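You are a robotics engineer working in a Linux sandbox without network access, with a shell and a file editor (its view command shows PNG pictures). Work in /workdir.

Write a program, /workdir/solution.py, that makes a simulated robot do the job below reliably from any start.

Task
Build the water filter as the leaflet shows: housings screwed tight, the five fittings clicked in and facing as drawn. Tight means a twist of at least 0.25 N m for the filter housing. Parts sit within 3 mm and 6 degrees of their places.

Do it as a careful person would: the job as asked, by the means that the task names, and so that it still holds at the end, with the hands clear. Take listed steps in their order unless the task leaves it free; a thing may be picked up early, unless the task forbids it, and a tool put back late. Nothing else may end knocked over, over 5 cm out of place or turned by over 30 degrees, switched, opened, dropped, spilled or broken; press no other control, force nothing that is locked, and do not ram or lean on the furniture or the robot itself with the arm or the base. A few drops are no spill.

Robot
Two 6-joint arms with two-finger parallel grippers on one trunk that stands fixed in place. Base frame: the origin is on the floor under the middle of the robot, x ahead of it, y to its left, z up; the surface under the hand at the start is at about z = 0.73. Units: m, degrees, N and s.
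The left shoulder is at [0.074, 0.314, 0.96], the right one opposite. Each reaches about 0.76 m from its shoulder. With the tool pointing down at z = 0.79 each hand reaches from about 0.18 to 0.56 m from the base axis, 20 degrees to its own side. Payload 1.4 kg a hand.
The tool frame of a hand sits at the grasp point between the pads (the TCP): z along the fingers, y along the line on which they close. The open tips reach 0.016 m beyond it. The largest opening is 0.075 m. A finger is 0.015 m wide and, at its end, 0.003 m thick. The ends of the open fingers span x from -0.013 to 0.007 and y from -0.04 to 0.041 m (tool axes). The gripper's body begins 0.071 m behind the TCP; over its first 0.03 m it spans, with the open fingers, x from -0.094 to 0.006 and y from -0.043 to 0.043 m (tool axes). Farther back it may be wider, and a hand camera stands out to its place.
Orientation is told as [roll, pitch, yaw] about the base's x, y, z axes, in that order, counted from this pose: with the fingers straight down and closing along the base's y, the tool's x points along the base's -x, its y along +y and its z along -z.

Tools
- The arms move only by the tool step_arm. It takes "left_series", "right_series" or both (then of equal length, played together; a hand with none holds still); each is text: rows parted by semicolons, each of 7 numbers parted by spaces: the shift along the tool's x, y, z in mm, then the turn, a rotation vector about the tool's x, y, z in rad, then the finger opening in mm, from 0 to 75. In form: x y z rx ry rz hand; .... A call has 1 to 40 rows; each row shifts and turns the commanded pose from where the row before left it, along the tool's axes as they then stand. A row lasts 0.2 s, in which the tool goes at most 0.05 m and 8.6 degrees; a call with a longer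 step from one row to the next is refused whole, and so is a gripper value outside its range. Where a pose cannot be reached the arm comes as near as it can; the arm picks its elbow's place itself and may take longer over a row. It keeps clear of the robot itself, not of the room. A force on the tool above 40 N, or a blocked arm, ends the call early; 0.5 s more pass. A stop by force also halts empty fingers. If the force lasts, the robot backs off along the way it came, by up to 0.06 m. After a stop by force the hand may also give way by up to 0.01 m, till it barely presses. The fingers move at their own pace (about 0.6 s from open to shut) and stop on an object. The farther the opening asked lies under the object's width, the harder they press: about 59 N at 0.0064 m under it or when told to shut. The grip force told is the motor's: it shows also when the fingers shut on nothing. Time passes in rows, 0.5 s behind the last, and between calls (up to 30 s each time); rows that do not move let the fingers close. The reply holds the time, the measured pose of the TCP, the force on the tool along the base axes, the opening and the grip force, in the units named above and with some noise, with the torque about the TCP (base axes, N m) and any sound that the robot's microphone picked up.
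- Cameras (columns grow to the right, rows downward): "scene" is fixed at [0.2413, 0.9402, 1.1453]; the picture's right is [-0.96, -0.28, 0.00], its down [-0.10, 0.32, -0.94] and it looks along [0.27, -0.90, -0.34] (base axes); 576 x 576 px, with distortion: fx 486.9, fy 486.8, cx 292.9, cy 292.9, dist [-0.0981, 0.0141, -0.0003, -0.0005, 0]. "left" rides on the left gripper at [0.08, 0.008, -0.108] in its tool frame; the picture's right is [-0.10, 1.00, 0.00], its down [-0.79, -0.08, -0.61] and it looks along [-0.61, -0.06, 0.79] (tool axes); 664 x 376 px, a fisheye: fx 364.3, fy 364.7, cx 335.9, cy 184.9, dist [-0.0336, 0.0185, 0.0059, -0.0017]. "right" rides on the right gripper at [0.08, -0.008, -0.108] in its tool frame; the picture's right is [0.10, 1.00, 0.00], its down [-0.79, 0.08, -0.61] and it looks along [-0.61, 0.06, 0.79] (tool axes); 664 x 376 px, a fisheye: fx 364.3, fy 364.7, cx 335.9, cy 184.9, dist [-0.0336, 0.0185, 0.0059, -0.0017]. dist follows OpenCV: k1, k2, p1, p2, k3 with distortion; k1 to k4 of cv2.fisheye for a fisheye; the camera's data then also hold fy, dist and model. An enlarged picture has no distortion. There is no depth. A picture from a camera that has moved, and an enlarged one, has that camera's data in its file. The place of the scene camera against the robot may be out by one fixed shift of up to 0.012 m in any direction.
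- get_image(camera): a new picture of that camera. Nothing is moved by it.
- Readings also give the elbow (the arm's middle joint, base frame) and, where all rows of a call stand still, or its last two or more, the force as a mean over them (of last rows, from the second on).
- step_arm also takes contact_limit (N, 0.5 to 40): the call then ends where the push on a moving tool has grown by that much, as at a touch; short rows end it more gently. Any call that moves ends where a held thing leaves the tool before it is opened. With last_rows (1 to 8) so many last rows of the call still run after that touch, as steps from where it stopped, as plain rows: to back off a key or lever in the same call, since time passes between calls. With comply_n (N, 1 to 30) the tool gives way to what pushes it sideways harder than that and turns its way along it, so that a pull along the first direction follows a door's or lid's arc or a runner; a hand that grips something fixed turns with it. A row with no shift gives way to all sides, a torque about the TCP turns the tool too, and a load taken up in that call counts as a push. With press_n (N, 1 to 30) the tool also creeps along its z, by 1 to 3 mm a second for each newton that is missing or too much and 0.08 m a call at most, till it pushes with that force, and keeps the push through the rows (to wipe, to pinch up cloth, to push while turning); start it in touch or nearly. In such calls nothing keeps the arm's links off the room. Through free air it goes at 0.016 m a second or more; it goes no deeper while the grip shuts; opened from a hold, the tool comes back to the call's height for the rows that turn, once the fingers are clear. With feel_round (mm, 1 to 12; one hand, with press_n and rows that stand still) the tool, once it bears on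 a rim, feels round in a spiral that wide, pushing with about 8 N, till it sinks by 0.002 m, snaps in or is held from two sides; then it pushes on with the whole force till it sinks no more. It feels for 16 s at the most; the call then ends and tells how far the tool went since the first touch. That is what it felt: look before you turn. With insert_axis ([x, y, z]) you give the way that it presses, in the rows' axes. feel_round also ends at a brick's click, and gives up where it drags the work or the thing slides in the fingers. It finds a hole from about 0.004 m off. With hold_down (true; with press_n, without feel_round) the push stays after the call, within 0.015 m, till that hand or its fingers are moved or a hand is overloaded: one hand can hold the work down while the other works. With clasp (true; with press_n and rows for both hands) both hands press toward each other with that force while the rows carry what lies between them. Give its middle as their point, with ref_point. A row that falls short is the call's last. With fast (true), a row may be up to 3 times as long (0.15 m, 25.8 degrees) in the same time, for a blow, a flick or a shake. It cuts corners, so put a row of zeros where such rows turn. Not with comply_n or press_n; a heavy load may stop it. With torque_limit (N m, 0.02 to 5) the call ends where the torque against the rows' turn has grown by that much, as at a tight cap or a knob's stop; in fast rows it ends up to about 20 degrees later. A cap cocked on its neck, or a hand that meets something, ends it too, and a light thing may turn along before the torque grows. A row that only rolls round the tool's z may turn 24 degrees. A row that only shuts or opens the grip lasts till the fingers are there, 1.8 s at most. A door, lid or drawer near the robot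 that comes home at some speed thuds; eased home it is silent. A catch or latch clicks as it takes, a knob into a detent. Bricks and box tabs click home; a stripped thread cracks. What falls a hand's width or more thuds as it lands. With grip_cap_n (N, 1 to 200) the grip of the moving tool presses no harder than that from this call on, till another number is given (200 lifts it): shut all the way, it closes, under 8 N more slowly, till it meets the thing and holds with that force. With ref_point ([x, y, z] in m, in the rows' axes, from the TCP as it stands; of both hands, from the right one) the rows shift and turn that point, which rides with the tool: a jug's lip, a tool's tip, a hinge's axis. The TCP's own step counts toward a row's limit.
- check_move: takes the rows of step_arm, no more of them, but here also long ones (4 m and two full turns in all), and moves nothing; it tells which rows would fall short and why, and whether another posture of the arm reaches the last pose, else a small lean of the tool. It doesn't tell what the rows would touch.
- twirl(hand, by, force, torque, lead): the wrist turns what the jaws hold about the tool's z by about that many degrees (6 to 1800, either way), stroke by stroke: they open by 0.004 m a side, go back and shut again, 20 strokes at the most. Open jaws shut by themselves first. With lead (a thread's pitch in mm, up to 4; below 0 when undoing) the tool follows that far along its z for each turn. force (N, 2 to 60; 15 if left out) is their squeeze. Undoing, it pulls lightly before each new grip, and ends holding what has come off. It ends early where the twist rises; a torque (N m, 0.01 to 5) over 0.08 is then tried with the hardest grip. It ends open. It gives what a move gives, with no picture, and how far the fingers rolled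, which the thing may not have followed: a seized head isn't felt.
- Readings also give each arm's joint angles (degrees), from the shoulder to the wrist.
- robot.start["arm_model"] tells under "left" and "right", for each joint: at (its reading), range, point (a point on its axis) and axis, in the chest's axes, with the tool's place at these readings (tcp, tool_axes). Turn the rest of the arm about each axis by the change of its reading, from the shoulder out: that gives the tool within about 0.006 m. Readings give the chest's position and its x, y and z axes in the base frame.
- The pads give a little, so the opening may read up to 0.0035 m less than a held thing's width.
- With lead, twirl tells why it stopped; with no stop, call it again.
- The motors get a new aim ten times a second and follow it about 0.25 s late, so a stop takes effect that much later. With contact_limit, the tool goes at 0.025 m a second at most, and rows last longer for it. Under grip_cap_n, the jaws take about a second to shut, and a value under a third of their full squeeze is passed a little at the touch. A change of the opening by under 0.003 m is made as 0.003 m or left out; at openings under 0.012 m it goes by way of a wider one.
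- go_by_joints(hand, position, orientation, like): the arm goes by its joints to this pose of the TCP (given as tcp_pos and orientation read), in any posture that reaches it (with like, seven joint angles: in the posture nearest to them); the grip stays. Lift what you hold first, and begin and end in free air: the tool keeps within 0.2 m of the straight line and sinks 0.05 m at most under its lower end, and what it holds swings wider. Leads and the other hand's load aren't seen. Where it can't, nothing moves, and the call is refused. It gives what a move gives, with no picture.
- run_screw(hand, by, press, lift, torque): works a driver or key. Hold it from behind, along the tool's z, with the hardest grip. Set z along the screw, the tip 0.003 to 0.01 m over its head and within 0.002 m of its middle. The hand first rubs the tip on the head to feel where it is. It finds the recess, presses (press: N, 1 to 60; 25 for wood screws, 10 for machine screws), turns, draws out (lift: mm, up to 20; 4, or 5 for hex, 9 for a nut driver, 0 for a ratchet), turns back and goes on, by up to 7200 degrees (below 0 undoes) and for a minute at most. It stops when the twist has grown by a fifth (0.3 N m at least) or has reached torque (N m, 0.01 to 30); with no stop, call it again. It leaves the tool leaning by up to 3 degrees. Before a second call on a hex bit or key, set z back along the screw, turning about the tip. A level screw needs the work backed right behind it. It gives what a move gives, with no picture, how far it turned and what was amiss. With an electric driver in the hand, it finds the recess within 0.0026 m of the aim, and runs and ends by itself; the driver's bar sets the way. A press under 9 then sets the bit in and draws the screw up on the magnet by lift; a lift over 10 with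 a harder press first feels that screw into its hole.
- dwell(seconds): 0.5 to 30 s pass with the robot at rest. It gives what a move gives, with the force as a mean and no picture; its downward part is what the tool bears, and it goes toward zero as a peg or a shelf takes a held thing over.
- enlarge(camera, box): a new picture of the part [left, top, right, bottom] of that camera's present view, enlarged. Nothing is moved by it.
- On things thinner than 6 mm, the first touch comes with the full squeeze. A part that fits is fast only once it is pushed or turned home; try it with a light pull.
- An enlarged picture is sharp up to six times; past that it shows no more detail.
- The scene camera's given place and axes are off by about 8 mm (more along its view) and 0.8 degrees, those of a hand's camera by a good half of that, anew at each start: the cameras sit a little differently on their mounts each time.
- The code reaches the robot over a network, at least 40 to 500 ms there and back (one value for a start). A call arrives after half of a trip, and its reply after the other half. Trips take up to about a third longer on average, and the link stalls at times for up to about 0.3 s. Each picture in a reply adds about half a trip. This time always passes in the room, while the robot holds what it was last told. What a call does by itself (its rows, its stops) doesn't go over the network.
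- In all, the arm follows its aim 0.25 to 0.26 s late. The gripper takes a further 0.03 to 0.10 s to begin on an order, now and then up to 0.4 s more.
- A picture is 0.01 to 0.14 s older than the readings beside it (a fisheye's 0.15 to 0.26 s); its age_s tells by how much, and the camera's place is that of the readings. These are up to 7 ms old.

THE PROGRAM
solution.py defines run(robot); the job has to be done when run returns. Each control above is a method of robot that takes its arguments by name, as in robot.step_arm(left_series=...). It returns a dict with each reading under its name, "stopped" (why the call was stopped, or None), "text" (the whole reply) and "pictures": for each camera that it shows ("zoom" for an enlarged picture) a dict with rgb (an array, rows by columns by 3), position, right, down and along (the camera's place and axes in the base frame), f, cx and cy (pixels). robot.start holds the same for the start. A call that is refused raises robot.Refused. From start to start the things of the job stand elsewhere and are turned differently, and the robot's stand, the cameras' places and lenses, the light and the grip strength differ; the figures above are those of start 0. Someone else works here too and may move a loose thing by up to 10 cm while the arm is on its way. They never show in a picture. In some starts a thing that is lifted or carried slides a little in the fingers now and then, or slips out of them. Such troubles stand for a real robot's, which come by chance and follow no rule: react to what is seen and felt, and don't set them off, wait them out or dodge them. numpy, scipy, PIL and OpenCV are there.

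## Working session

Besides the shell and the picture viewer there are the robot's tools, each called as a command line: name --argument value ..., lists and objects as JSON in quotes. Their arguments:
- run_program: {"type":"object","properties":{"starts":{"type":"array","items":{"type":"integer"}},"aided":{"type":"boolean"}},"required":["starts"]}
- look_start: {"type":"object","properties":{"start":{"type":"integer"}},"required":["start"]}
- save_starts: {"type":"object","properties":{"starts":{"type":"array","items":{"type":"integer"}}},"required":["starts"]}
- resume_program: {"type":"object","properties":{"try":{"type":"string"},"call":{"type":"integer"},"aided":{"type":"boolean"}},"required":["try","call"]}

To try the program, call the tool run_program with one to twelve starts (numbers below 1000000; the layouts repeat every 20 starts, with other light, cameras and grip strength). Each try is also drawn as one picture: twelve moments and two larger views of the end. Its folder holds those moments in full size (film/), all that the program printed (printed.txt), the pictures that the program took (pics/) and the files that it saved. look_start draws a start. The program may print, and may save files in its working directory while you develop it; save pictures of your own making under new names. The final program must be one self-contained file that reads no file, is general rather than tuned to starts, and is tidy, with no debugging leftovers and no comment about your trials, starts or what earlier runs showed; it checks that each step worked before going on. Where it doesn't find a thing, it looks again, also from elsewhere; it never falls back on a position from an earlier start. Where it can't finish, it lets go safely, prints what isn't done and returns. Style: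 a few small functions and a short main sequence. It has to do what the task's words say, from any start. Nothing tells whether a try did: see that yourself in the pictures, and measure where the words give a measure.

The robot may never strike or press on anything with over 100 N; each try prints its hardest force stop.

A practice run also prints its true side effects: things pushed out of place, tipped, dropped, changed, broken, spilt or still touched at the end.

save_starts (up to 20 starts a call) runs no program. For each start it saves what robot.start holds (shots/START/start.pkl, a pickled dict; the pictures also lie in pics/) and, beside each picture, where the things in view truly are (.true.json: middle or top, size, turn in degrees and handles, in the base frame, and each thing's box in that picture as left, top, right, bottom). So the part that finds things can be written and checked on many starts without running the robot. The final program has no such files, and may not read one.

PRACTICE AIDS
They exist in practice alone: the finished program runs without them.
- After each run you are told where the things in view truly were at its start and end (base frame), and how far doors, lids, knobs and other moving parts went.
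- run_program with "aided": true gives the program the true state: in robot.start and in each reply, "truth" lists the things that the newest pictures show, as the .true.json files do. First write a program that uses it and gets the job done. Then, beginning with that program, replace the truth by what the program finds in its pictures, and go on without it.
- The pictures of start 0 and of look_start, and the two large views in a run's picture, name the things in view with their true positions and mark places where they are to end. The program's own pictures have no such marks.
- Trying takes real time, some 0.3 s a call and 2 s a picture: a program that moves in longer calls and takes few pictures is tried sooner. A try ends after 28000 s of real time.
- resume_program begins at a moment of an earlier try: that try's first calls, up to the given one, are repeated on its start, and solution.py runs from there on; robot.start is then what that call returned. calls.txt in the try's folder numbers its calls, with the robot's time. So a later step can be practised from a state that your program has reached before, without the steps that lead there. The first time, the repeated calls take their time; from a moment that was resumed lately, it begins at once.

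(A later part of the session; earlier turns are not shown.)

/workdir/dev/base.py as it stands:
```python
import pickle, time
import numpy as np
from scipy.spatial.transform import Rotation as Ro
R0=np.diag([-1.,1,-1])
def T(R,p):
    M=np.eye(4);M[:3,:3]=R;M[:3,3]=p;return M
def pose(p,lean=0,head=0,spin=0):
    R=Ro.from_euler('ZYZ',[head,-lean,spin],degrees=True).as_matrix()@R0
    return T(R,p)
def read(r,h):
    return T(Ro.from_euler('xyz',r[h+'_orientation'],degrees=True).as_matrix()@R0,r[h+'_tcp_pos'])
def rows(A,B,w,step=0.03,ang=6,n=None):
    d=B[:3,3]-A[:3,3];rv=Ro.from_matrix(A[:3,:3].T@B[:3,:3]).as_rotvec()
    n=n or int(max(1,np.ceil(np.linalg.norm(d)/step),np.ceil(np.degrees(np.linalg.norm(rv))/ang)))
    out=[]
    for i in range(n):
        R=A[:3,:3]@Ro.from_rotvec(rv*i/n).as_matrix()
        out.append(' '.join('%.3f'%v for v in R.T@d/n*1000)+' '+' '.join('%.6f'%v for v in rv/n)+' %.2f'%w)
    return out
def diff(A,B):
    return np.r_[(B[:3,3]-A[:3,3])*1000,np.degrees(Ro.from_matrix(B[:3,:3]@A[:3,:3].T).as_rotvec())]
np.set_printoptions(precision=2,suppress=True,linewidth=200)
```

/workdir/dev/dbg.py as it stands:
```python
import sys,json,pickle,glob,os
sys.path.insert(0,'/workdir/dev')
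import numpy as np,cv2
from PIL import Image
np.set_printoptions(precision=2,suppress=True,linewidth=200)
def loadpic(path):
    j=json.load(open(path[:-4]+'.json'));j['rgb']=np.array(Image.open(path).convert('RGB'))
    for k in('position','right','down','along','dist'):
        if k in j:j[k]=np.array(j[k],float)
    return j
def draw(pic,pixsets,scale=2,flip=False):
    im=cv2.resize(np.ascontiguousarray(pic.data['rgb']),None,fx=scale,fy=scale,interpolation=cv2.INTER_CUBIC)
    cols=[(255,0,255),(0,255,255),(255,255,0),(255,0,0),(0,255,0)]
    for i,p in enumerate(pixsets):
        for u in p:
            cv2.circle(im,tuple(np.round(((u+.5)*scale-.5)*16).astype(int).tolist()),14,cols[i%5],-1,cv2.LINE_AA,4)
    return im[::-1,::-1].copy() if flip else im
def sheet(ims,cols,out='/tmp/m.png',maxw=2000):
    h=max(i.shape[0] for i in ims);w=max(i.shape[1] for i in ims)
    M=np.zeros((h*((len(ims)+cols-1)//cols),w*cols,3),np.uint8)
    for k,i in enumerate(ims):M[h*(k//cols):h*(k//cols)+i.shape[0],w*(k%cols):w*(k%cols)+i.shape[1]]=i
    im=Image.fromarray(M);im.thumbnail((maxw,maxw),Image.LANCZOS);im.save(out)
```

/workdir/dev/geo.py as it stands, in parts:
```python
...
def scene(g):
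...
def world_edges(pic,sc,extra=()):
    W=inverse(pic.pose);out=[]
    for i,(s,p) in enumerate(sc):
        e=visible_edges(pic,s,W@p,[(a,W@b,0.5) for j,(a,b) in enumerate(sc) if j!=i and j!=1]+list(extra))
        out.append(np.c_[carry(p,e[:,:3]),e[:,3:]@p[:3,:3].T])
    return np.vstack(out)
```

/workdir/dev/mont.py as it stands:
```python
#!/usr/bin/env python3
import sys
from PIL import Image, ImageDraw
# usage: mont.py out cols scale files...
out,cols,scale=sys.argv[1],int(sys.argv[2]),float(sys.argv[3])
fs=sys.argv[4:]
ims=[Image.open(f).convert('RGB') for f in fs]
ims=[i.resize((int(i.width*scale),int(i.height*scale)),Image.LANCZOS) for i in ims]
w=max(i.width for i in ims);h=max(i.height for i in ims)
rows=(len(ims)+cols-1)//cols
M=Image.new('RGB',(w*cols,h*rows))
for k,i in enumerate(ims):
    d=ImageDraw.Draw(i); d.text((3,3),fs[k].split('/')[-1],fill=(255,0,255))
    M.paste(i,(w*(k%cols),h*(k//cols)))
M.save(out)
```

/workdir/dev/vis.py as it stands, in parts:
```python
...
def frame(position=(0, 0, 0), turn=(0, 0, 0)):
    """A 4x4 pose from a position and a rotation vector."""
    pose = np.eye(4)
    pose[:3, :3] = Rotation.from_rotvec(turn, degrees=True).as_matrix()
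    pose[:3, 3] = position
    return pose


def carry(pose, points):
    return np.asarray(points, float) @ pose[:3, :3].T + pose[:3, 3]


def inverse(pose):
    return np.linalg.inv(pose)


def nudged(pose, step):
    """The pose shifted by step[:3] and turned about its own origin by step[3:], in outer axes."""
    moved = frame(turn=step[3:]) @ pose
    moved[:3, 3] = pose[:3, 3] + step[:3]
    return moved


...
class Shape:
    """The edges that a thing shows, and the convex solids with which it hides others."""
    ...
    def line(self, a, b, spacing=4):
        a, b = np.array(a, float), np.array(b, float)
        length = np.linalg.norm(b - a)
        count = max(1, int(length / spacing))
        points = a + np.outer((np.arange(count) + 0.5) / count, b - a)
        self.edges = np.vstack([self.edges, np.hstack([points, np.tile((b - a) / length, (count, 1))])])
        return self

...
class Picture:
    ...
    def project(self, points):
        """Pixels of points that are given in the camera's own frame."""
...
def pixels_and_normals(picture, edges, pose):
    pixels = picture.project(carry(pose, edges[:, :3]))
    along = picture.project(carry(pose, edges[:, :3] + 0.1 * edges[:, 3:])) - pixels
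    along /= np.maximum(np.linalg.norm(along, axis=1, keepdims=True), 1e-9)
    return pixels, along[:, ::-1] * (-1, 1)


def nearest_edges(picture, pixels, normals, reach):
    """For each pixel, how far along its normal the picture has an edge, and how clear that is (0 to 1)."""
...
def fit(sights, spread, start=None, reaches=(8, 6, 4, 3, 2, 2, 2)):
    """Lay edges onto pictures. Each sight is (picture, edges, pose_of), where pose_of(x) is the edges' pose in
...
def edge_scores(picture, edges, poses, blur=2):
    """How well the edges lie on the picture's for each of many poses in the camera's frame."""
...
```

View /tmp/m.png

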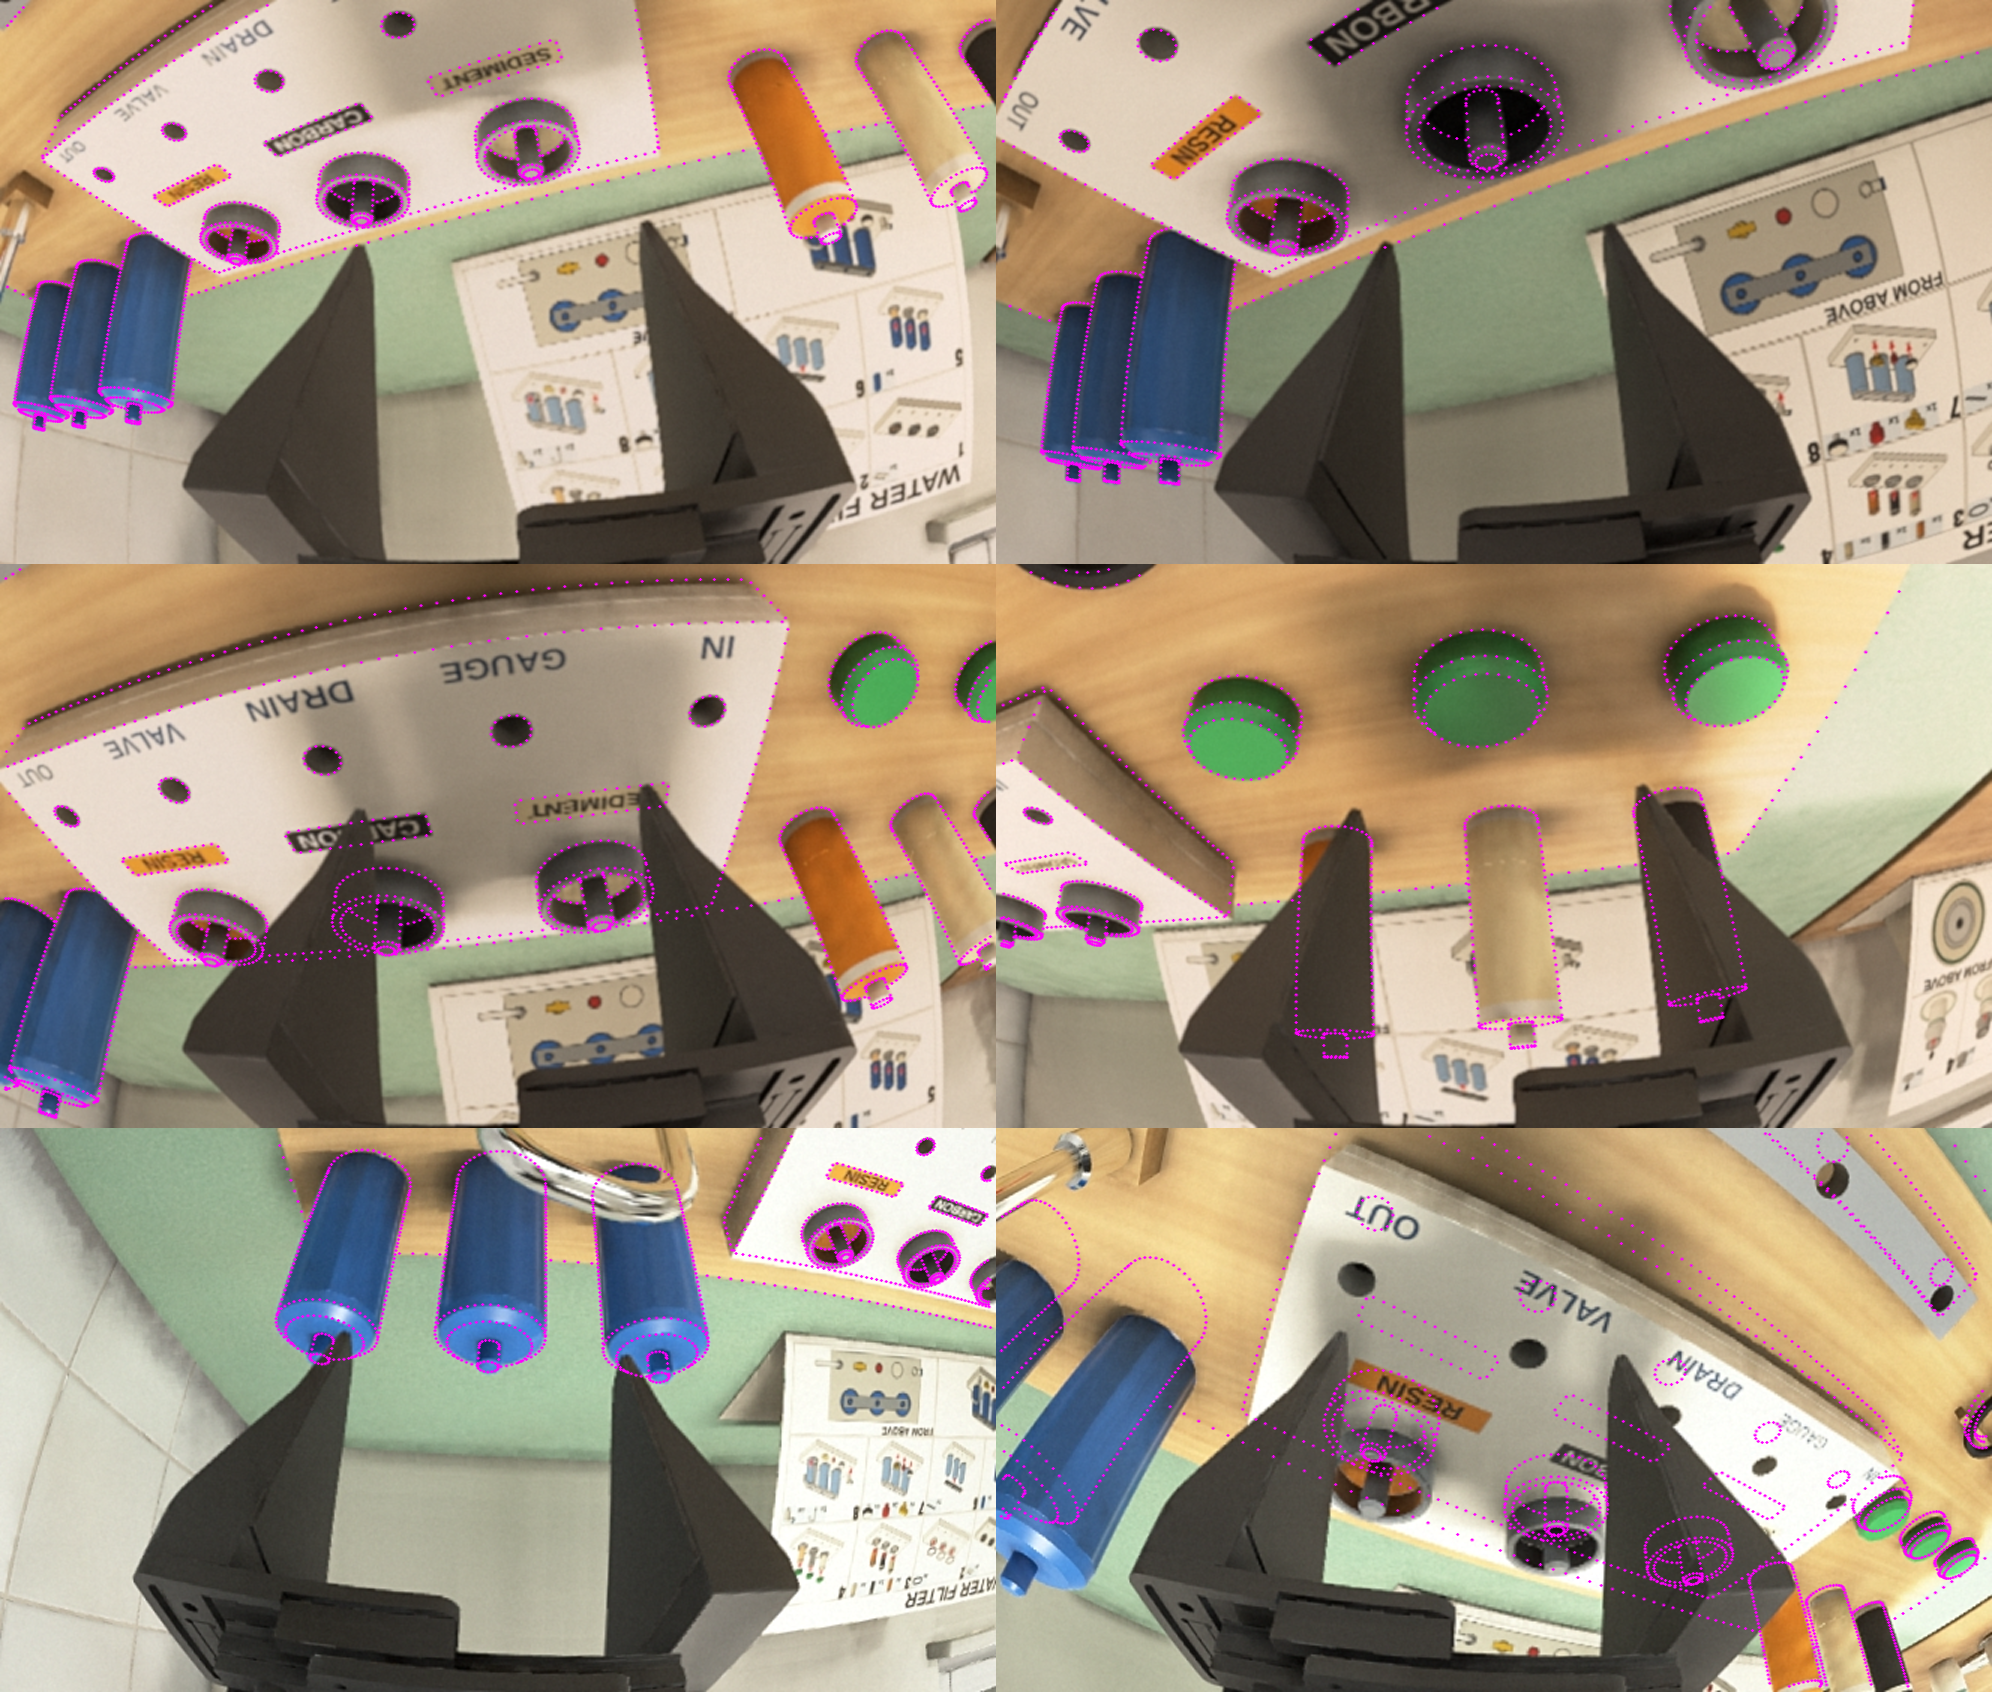

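```bash
cd /workdir && cat > dev/e2.py <<'E'
def run(robot):
    log=[]
    cmd={h:read(robot.start,h) for h in('left','right')}
    rng=np.random.default_rng(1)
    def zoom(h,box):
        log.append(dict(h=h,zoom=robot.enlarge(camera=h,box=box)['pictures']['zoom']))
    def go(h,B,w=75,pic=True,tag=''):
        rr=rows(cmd[h],B,w)+['0 0 0 0 0 0 %.1f'%w]*4
        r=robot.step_arm(**{h+'_series':';'.join(rr)})
        cmd[h]=B
        e=dict(h=h,cmd=B,r={k:v for k,v in r.items() if k!='truth'},tag=tag,w=w)
        if pic: e['pic']=robot.get_image(camera=h)['pictures'][h]
        log.append(e)
    h='left'
    go(h,pose([.33,.3,1.0],0,0))
    for p,l,hd,sp,w in [([.45,.2,.95],0,0,0,75),([.42,.1,.90],5,-20,30,75),([.5,.055,.88],20,-25,0,50),([.567,.055,.84],25,-25,0,40),([.567,.055,.835],25,-25,0,40),([.567,.055,.84],25,-25,0,40),([.55,.055,.84],25,-25,0,40),([.567,.055,.84],25,-25,0,40),([.567,.04,.84],25,-25,0,40),([.567,.055,.84],25,-25,0,40),
        ([.567,-.03,.84],35,-30,0,20),([.54,.055,.87],25,-25,40,0),([.54,.055,.87],25,-25,-40,75),([.567,.14,.83],20,-15,0,75),([.487,.115,.82],10,0,0,10),([.487,.055,.82],30,0,0,30),([.40,.1,.82],20,-10,0,75),([.45,.2,.95],10,0,70,75),([.45,.2,.95],10,0,-60,75),([.395,.3,.80],25,0,0,75),([.495,.3,.80],25,0,0,75),([.50,.3,.9],45,0,0,75),([.56,.3,.9],25,0,0,75),([.40,.35,.95],0,0,0,75)]:
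        go(h,pose(p,l,hd,sp),w)
    go(h,pose([.42,.16,.90],30,-60,0),75)
    h='right'
    go(h,pose([.35,-.25,1.0],0,0))
    for p,l,hd,sp,w in [([.385,-.24,.83],30,0,0,75),([.385,-.15,.83],30,0,0,40),([.36,-.2,.95],15,0,0,75),([.5,-.2,.95],30,0,0,20),([.52,-.15,.96],10,0,60,75),([.5,-.1,.97],30,20,0,0),([.55,-.03,.90],35,25,0,75),([.487,-.0,.85],10,25,0,75),([.487,-.0,.85],30,0,0,50),([.38,.0,.85],10,25,0,75),([.40,-.05,.88],10,0,0,75),([.40,-.05,.88],10,0,50,75),([.35,-.1,1.0],10,0,0,75),([.40,-.1,.93],35,65,0,75)]:
        go(h,pose(p,l,hd,sp),w)
        if p[0]==.385: zoom(h,[166,0,498,188])
    zoom('right',[166,0,498,188]);zoom('right',[166,94,498,282])
    go('left',pose([.42,.06,.90],0,0,0),75);go('right',pose([.40,-.1,.93],35,65,0),75)
    go('left',pose([.42,.06,.90],0,0,0),0);go('right',pose([.40,-.1,.93],35,65,0),75)
    go('left',pose([.42,.06,.90],0,0,-80),75);go('right',pose([.40,-.1,.93],35,65,0),75)
    pickle.dump(dict(log=log,start=robot.start),open('log.pkl','wb'))
E
cat dev/base.py dev/e2.py > solution.py
```

```text
(no output)
```

run_program --starts '[1,4]' --aided true

```text
start 1: the program ran to its end; ended at 157 s after 98 calls; force stops 0; side effects: none; picture: runs/006_start1/film.png
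truly, at the start (base frame, m): sealing ring middle [0.395, 0.267, 0.755], turned -90.0 degrees; sediment cartridge middle [0.595, 0.345, 0.796], turned -90.0 degrees; centring cap middle [0.495, 0.265, 0.752], turned -90.0 degrees; sealing ring middle [0.395, 0.345, 0.755], turned -90.0 degrees; carbon cartridge middle [0.595, 0.425, 0.796], turned -90.0 degrees; centring cap middle [0.495, 0.345, 0.752], turned -90.0 degrees; sealing ring middle [0.395, 0.423, 0.755], turned -90.0 degrees; resin cartridge middle [0.595, 0.265, 0.796], turned -90.0 degrees; centring cap middle [0.495, 0.425, 0.752], turned -90.0 degrees; top brace middle [0.38, 0.055, 0.751], turned -90.0 degrees; filter housing middle [0.595, -0.155, 0.811], turned -90.0 degrees; filter housing middle [0.595, -0.24, 0.811], turned -90.0 degrees; filter housing middle [0.595, -0.325, 0.811], turned -90.0 degrees; inlet elbow middle [0.385, -0.32, 0.77], turned -90.0 degrees; pressure gauge middle [0.385, -0.265, 0.766], turned -90.0 degrees; drain stopper middle [0.385, -0.14, 0.763], turned -90.0 degrees
truly, at the end (base frame, m): sealing ring middle [0.395, 0.267, 0.755], turned -90.0 degrees; sediment cartridge middle [0.595, 0.345, 0.796], turned -90.0 degrees; centring cap middle [0.495, 0.265, 0.752], turned -90.0 degrees; sealing ring middle [0.395, 0.345, 0.755], turned -90.0 degrees; carbon cartridge middle [0.595, 0.425, 0.796], turned -90.0 degrees; centring cap middle [0.495, 0.345, 0.752], turned -90.0 degrees; sealing ring middle [0.395, 0.423, 0.755], turned -90.0 degrees; resin cartridge middle [0.595, 0.265, 0.796], turned -90.0 degrees; centring cap middle [0.495, 0.425, 0.752], turned -90.0 degrees; top brace middle [0.38, 0.055, 0.751], turned -90.0 degrees; filter housing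 middle [0.595, -0.155, 0.811], turned -90.0 degrees; filter housing middle [0.595, -0.24, 0.811], turned -90.0 degrees; filter housing middle [0.595, -0.325, 0.811], turned -90.0 degrees; inlet elbow middle [0.385, -0.32, 0.77], turned -90.0 degrees; pressure gauge middle [0.385, -0.265, 0.766], turned -90.0 degrees; drain stopper middle [0.385, -0.14, 0.763], turned -90.0 degrees

start 4: the program ran to its end; ended at 130 s after 98 calls; force stops 0; side effects: none; picture: runs/006_start4/film.png
truly, at the start (base frame, m): sealing ring middle [0.395, 0.267, 0.755], turned -90.0 degrees; sediment cartridge middle [0.595, 0.345, 0.796], turned -90.0 degrees; centring cap middle [0.495, 0.265, 0.752], turned -90.0 degrees; sealing ring middle [0.395, 0.345, 0.755], turned -90.0 degrees; carbon cartridge middle [0.595, 0.425, 0.796], turned -90.0 degrees; centring cap middle [0.495, 0.345, 0.752], turned -90.0 degrees; sealing ring middle [0.395, 0.423, 0.755], turned -90.0 degrees; resin cartridge middle [0.595, 0.265, 0.796], turned -90.0 degrees; centring cap middle [0.495, 0.425, 0.752], turned -90.0 degrees; top brace middle [0.38, 0.055, 0.751], turned -90.0 degrees; filter housing middle [0.595, -0.155, 0.811], turned -90.0 degrees; filter housing middle [0.595, -0.24, 0.811], turned -90.0 degrees; filter housing middle [0.595, -0.325, 0.811], turned -90.0 degrees; inlet elbow middle [0.385, -0.32, 0.77], turned -90.0 degrees; pressure gauge middle [0.385, -0.265, 0.766], turned -90.0 degrees; drain stopper middle [0.385, -0.14, 0.763], turned -90.0 degrees
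truly, at the end (base frame, m): sealing ring middle [0.395, 0.267, 0.755], turned -90.0 degrees; sediment cartridge middle [0.595, 0.345, 0.796], turned -90.0 degrees; centring cap middle [0.495, 0.265, 0.752], turned -90.0 degrees; sealing ring middle [0.395, 0.345, 0.755], turned -90.0 degrees; carbon cartridge middle [0.595, 0.425, 0.796], turned -90.0 degrees; centring cap middle [0.495, 0.345, 0.752], turned -90.0 degrees; sealing ring middle [0.395, 0.423, 0.755], turned -90.0 degrees; resin cartridge middle [0.595, 0.265, 0.796], turned -90.0 degrees; centring cap middle [0.495, 0.425, 0.752], turned -90.0 degrees; top brace middle [0.38, 0.055, 0.751], turned -90.0 degrees; filter housing middle [0.595, -0.155, 0.811], turned -90.0 degrees; filter housing middle [0.595, -0.24, 0.811], turned -90.0 degrees; filter housing middle [0.595, -0.325, 0.811], turned -90.0 degrees; inlet elbow middle [0.385, -0.32, 0.77], turned -90.0 degrees; pressure gauge middle [0.385, -0.265, 0.766], turned -90.0 degrees; drain stopper middle [0.385, -0.14, 0.763], turned -90.0 degrees
```

```bash
cd /workdir && cat > dev/cal1.py <<'E'
from dbg import *
from geo import *
import time
def tcp_of(r,h):
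    t=np.eye(4);t[:3,:3]=Rotation.from_euler('xyz',r[h+'_orientation'],degrees=True).as_matrix()@np.diag([-1,1,-1]);t[:3,3]=np.array(r[h+'_tcp_pos'])*1000;return t
FM={}
def fingermask(p):
    return None
sc=scene(G);out=[]
for run in('005_start0','006_start1','006_start4'):
    D=pickle.load(open(f'runs/{run}/log.pkl','rb'));L=[e for e in D['log'] if 'pic' in e]
    corr={'left':np.eye(4),'right':np.eye(4)}
    for k,e in enumerate(L):
        h=e['h'];p=Picture(e['pic']);p.pose=p.told@corr[h];E=world_edges(p,sc)
        if len(E)<300: continue
        first=np.allclose(corr[h],np.eye(4))
        R=7 if first else 3
        grid=np.array([(a,b,c) for a in np.arange(-R,R+.1,.7) for b in np.arange(-R,R+.1,.7) for c in ((-4,-2,0,2,4) if first else (-1.5,0,1.5))])
        poses=np.array([inverse(p.pose@frame(turn=g)) for g in grid])
        sco=edge_scores(p,E[::3],poses,3);p.pose=inverse(poses[sco.argmax()])
        for it in range(2):
            E=world_edges(p,sc);P=p.pose
            x,C,sh=fit([(p,E,lambda x:inverse(nudged(P,x)))],[10,10,10,3,3,3],reaches=(12,10,8,6,4,3,2,2) if it==0 else (4,3,2,2));p.pose=nudged(P,x)
        if sh[0]>.5:
            corr[h]=inverse(p.told)@p.pose
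            out.append(dict(run=run,k=k,h=h,e=e,pose=p.pose,told=p.told,tcp=tcp_of(e['r'],h),C=C,sh=sh[0]))
        else: print('bad',run,k,h,sh)
pickle.dump(out,open('/tmp/cal1.pkl','wb'));print(len(out))
E
python3 dev/cal1.py; dev/mont.py /tmp/m.png 3 1.0 $(ls runs/006_start4/pics/*_right.png | tail -3)  $(ls runs/006_start4/pics/*_zoom.png | head -3)
```

```text
bad 005_start0 6 left [np.float64(0.4647342995169082)]
bad 005_start0 16 right [np.float64(0.4318181818181818)]
bad 005_start0 22 right [np.float64(0.2577962577962578)]
bad 005_start0 23 right [np.float64(0.1958568738229755)]
bad 006_start1 31 right [np.float64(0.4687842278203724)]
bad 006_start1 36 right [np.float64(0.4755520504731861)]
bad 006_start1 38 right [np.float64(0.44516622086358426)]
bad 006_start1 46 right [np.float64(0.4967518406236466)]
bad 006_start4 13 left [np.float64(0.3748782862706913)]
bad 006_start4 19 left [np.float64(0.2656078860898138)]
bad 006_start4 20 left [np.float64(0.3401869158878505)]
bad 006_start4 41 left [np.float64(0.2026431718061674)]
bad 006_start4 43 left [np.float64(0.3158298198543503)]
106
```

View /tmp/m.png

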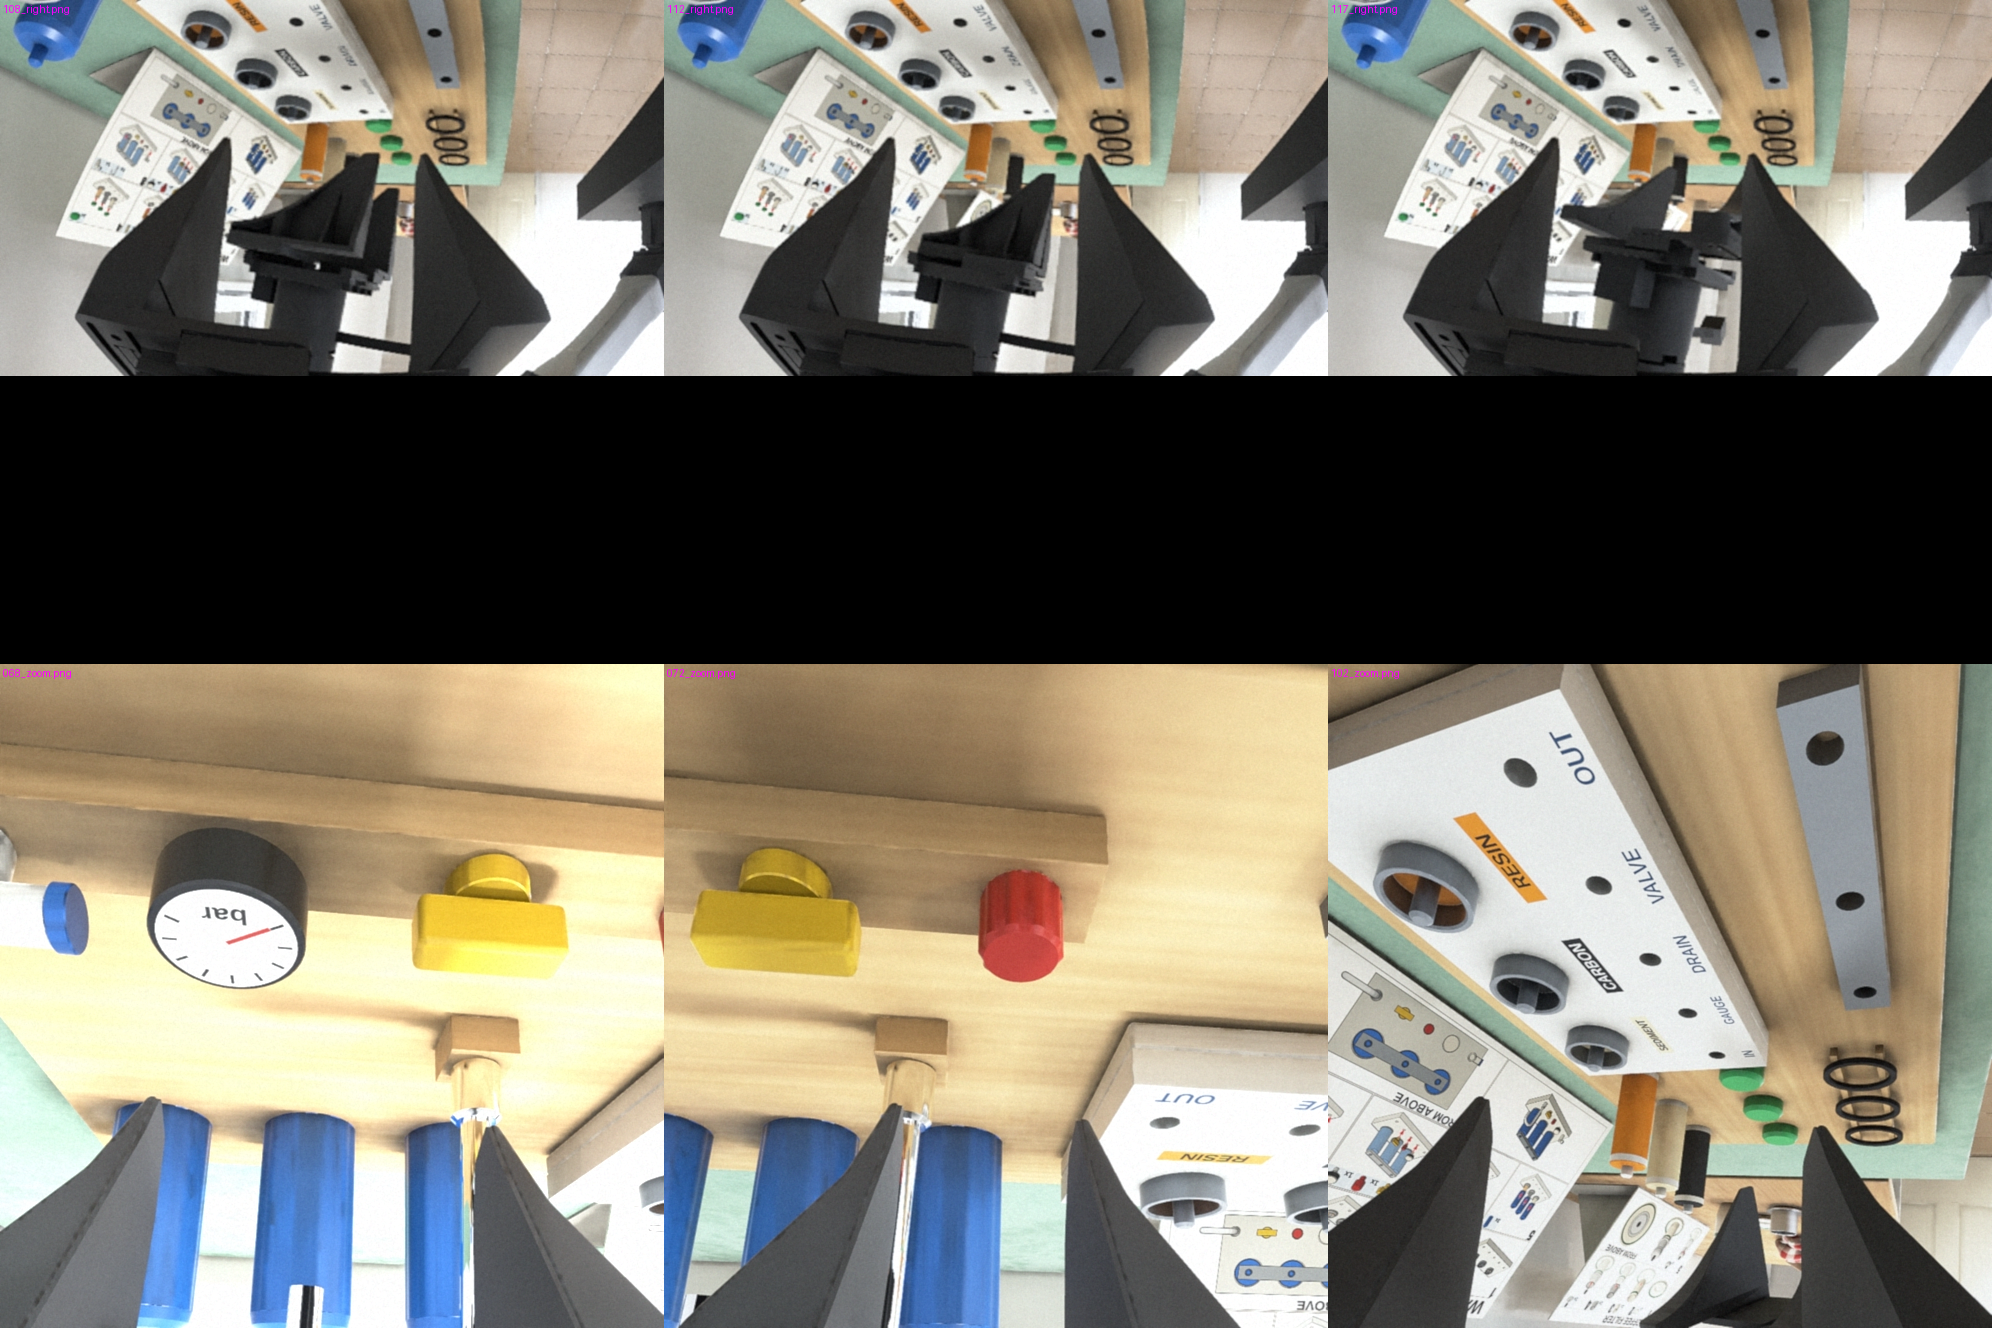

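```bash
cd /workdir && cat > /tmp/v2.py <<'E'
import sys;sys.path.insert(0,'/workdir/dev')
from dbg import *
D=pickle.load(open('runs/006_start4/log.pkl','rb'));L=[e for e in D['log'] if 'pic' in e]
ims=[]
def g(im,box,s):
    a=im[box[1]:box[3],box[0]:box[2]].astype(float)/255
    a=cv2.resize((np.clip(a,0,1)**.5*255).astype(np.uint8),None,fx=s,fy=s,interpolation=cv2.INTER_CUBIC)
    for x in range((box[0]//20+1)*20,box[2],20):
        cv2.line(a,(int((x-box[0]+.5)*s),0),(int((x-box[0]+.5)*s),8),(255,0,0),1);cv2.putText(a,str(x),(int((x-box[0])*s)-10,20),0,.35,(255,0,0))
    for y in range((box[1]//20+1)*20,box[3],20):
        cv2.line(a,(0,int((y-box[1]+.5)*s)),(8,int((y-box[1]+.5)*s)),(255,0,0),1);cv2.putText(a,str(y),(10,int((y-box[1]+.5)*s)+4),0,.35,(255,0,0))
    return a
for h,w in(('left',75),('left',20)):
    s=np.array([e['pic']['rgb'] for e in L if e['h']==h and e['w']==w]);print(len(s))
    ims.append(g(np.percentile(s,75,axis=0),(100,136,600,376),2))
ims.append(g(L[-3]['pic']['rgb'],(215,136,465,376),2));ims[-1]=np.hstack([ims[-1],g(L[-1]['pic']['rgb'],(215,136,465,376),2)])
ims.append(g(np.percentile([e['pic']['rgb'] for e in L if e['h']=='right' and e['w']==75],75,axis=0),(64,136,564,376),2))
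sheet(ims,2)
E
python3 /tmp/v2.py
```

```text
16
1
```

View /tmp/m.png

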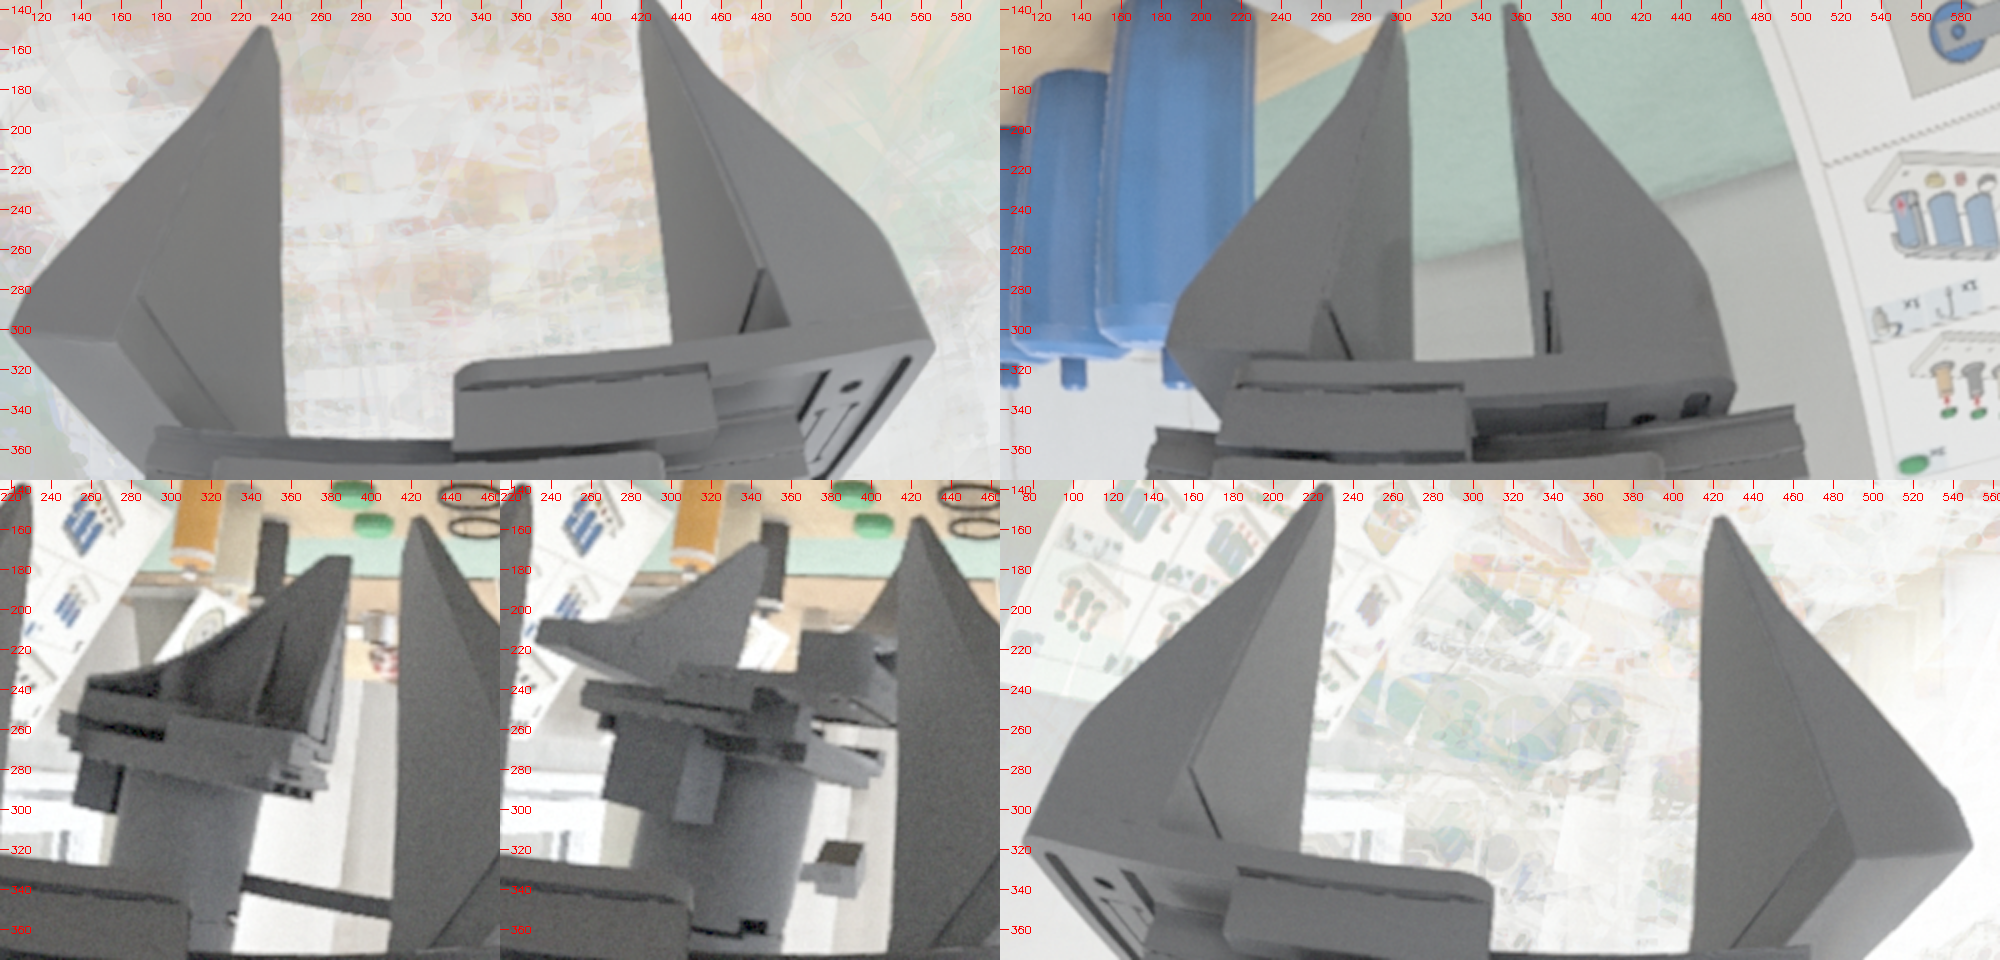

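```bash
cd /workdir && cat > dev/fing.py <<'E'
from dbg import *
from vis import *
from scipy.optimize import least_squares
def tcp_of(r,h):
    t=np.eye(4);t[:3,:3]=Rotation.from_euler('xyz',r[h+'_orientation'],degrees=True).as_matrix()@np.diag([-1,1,-1]);t[:3,3]=np.array(r[h+'_tcp_pos'])*1000;return t
groups={}
for run in('005_start0','006_start1','006_start4'):
    D=pickle.load(open(f'runs/{run}/log.pkl','rb'));L=[e for e in D['log'] if 'pic' in e]
    for e in L:
        h=e['h'];g=groups.setdefault((run,h),[])
        if sum(abs(w-e['w'])<2 for _,w,_ in g)<3: g.append((Picture(e['pic']),e['r'][h+'_width']*1000,tcp_of(e['r'],h)))
for s in range(20):
    d=pickle.load(open(f'shots/{s}/start.pkl','rb'))
    if s not in(0,1,4):
      for h in('left','right'):groups[(s,h)]=[(Picture(d['pictures'][h]),d[h+'_width']*1000,tcp_of(d,h))]
MOUNT={}
for h in('left','right'):
    Ms=[inverse(t)@p.told for (r,hh),g in groups.items() if hh==h for p,w,t in g]
    MOUNT[h]=frame(np.mean([m[:3,3] for m in Ms],0),Rotation.from_matrix([m[:3,:3] for m in Ms]).mean().as_rotvec(degrees=True))
if __name__=='__main__':
  for h in MOUNT:print(h,np.round(MOUNT[h][:3],4).tolist(),Rotation.from_matrix(MOUNT[h][:3,:3]).as_rotvec(degrees=True))
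  p=groups[('006_start4','left')][0][0];W=inverse(MOUNT['left'])
  pts={'tipR':[(1,75,424,135),(1,20,355,137),(-1,75,230,149),(-1,20,295,142)],'k1':[(1,75,457,172),(1,20,377,181),(-1,75,201,189),(-1,20,272,186)],'k2':[(1,75,533,241),(1,20,443,255),(-1,75,121,276),(-1,20,197,274)],'k3':[(1,75,566,308),(1,20,467,330),(-1,75,104,301),(-1,20,183,310)],
  'in1':[(1,75,419,148),(-1,75,239,168),(-1,20,302,161)],'in2':[(1,75,428,240),(-1,75,240,255),(-1,20,305,250)]}
  for k,v in pts.items():
    def f(x):return np.r_[np.concatenate([p.project(carry(W,np.array([x[0]+3,s*(w/2+x[1])-3,x[2]])))-(a,b) for s,w,a,b in v]),x[1]*(10 if k[:2]=='in' else 0)]
    s=least_squares(f,[0,0,0]);print(k,s.x,s.fun)
E
python3 dev/fing.py
```

```text
left [[-0.0974, -0.7871, -0.6091, 80.0208], [0.9952, -0.0768, -0.0599, 7.8013], [0.0004, -0.612, 0.7909, -106.9886]] [-28.42 -31.37  91.75]
right [[0.0975, -0.787, -0.6092, 79.8582], [0.9952, 0.0771, 0.0598, -7.7775], [-0.0001, -0.6121, 0.7908, -107.66]] [-30.57 -27.72  81.1 ]
tipR [ 6.28  1.28 13.41] [ 1.85 -2.26  0.28  0.68  0.32  0.53  2.03  0.7   0.  ]
k1 [  4.4    7.5  -10.71] [ 0.34 -0.05  0.54 -2.98 -0.42  2.96  1.72  0.12  0.  ]
k2 [  8.78  20.59 -50.82] [ 8.18  3.98  0.83  2.93  1.61 -6.14  6.58 -2.72  0.  ]
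k3 [  6.17  22.98 -66.08] [  0.87 -12.63  -2.02 -15.65  -1.43  16.01   2.24  15.21   0.  ]
in1 [-2.7   0.   14.56] [ 2.4   2.82  0.18 -2.17  1.86 -1.08  0.03]
in2 [-25.69   0.01 -13.28] [ 3.32  0.85  0.41 -1.72  3.11  0.34  0.09]
```

```bash
cd /workdir && cat > /tmp/v3.py <<'E'
import sys;sys.path.insert(0,'/workdir/dev')
from fing import *
# polylines: outer ridge (x,u) at fixed z ; inner edge x at fixed z
ZO=[14,3,-10,-28,-46];ZI=[12,0,-12,-24]
g=np.array([4,4,4.3,5,5.5, 2.5,5,7.8,13.5,20, -5,-15,-25,-37, 15.5,0.],float)
def edges(g,w):
    s=Shape()
    for sg in(1,-1):
        O=[(g[i],sg*(w/2+g[5+i]),z) for i,z in enumerate(ZO)];I=[(g[10+i],sg*(w/2+g[15]),z) for i,z in enumerate(ZI)]
        for P in(O,I):
            for a,b in zip(P,P[1:]):
                a=np.array(a);b=np.array(b);t=(np.arange(6)+.5)/6
                s.edges=np.vstack([s.edges,np.c_[a+np.outer(t,b-a),np.tile((b-a)/np.linalg.norm(b-a),(6,1))]])
        s.edges=np.vstack([s.edges,[[3,sg*(w/2+1.2),g[14],0,1,0]]*3])
    return s.edges
def use(w,E):
    k=np.ones(len(E),bool)
    if w<30:k&=~(np.abs(np.abs(E[:,1])-w/2)<.9)
    return k
X={}
for key,gr in groups.items():
    h=key[1];p,w,t=gr[0];E=edges(g,w)
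    grid=np.array([(a,b,c) for a in np.arange(-12,12.1,.8) for b in np.arange(-12,12.1,.8) for c in(-6,-3,0,3,6)])
    poses=np.array([inverse(MOUNT[h]@frame(x)) for x in grid]);b=grid[edge_scores(p,E,poses,2).argmax()]
    X[key]=np.r_[MOUNT[h][:3,:3]@b,0,0,0]
n=len(g);g0=g.copy()
for reach in(8,6,5,4,4,3,3,2,2,2,2,2):
    N=np.eye(n)/5**2;b=-(g-g0)/25;back={};res=[]
    for key,gr in groups.items():
        h=key[1];x=X[key];sp=np.array([3,3,3,.3,.3,.3]);A=np.zeros((n+6,n+6));r=np.zeros(n+6);A[n:,n:]=np.diag(sp**-2.);r[n:]=-x/sp**2
        for p,w,t in gr:
            k=use(w,edges(g0,w));f=lambda v:p.project(carry(inverse(nudged(MOUNT[h],v[n:])),edges(v[:n],w)[k,:3]))
            v=np.r_[g,x];px,nr=pixels_and_normals(p,edges(g,w)[k],inverse(nudged(MOUNT[h],x)))
            J=np.array([((f(v+d)-px)*nr).sum(1) for d in .01*np.eye(n+6)]).T/.01
            m,c=nearest_edges(p,px,nr,reach);wt=c/(1+(2.5*m/reach)**2)*2;A+=J.T@(J*wt[:,None]);r+=J.T@(wt*m);res+=list(m[c>.5])
        Ci=np.linalg.inv(A[n:,n:]);N+=A[:n,:n]-A[:n,n:]@Ci@A[n:,:n];b+=r[:n]-A[:n,n:]@Ci@r[n:];back[key]=(Ci,r[n:],A[n:,:n])
    dg=np.linalg.solve(N,b);g=g+dg
    for key,(Ci,r,A) in back.items():X[key]=X[key]+Ci@(r-A@dg)
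print(g,np.median(np.abs(res)));print(np.sqrt(np.diag(np.linalg.inv(N))))
A=np.array(list(X.values()));print(A.mean(0),A.std(0));print(A[:6])
pickle.dump(X,open('/tmp/mounts.pkl','wb'))
ims=[]
for key,i in((('006_start4','left'),0),(('006_start4','left'),7),(('006_start1','right'),1),((7,'right'),0)):
    p,w,t=groups[key][i];ims.append(draw(p,[p.project(carry(inverse(nudged(MOUNT[key[1]],X[key])),edges(g,w)[:,:3]))],2)[240:,160:1160])
sheet(ims,2)
E
python3 /tmp/v3.py
```

```text
[  5.13   5.18   5.16   6.01   6.02   3.14   5.06   7.37  13.94  21.49 -13.49 -22.86 -30.36 -37.93  19.81   0.77] 0.18866315484046936
[0.4  0.39 0.39 0.39 0.4  0.09 0.07 0.06 0.12 0.14 0.45 0.43 0.42 0.43 0.65 0.03]
[-0.78  1.08  1.62 -0.15  0.   -0.  ] [3.54 2.83 3.55 0.25 0.29 0.26]
[[ 3.97 -0.32  2.77 -0.5  -0.27 -0.19]
 [ 2.25  5.04 -1.97  0.11 -0.27 -0.23]
 [-0.99  3.14  4.15 -0.45  0.53  1.13]
 [-3.24  1.04  1.32 -0.13  0.14  0.15]
 [-3.08  3.68  0.1   0.05  0.19 -0.2 ]
 [-2.    3.82  5.54 -0.16 -0.1  -0.17]]
```

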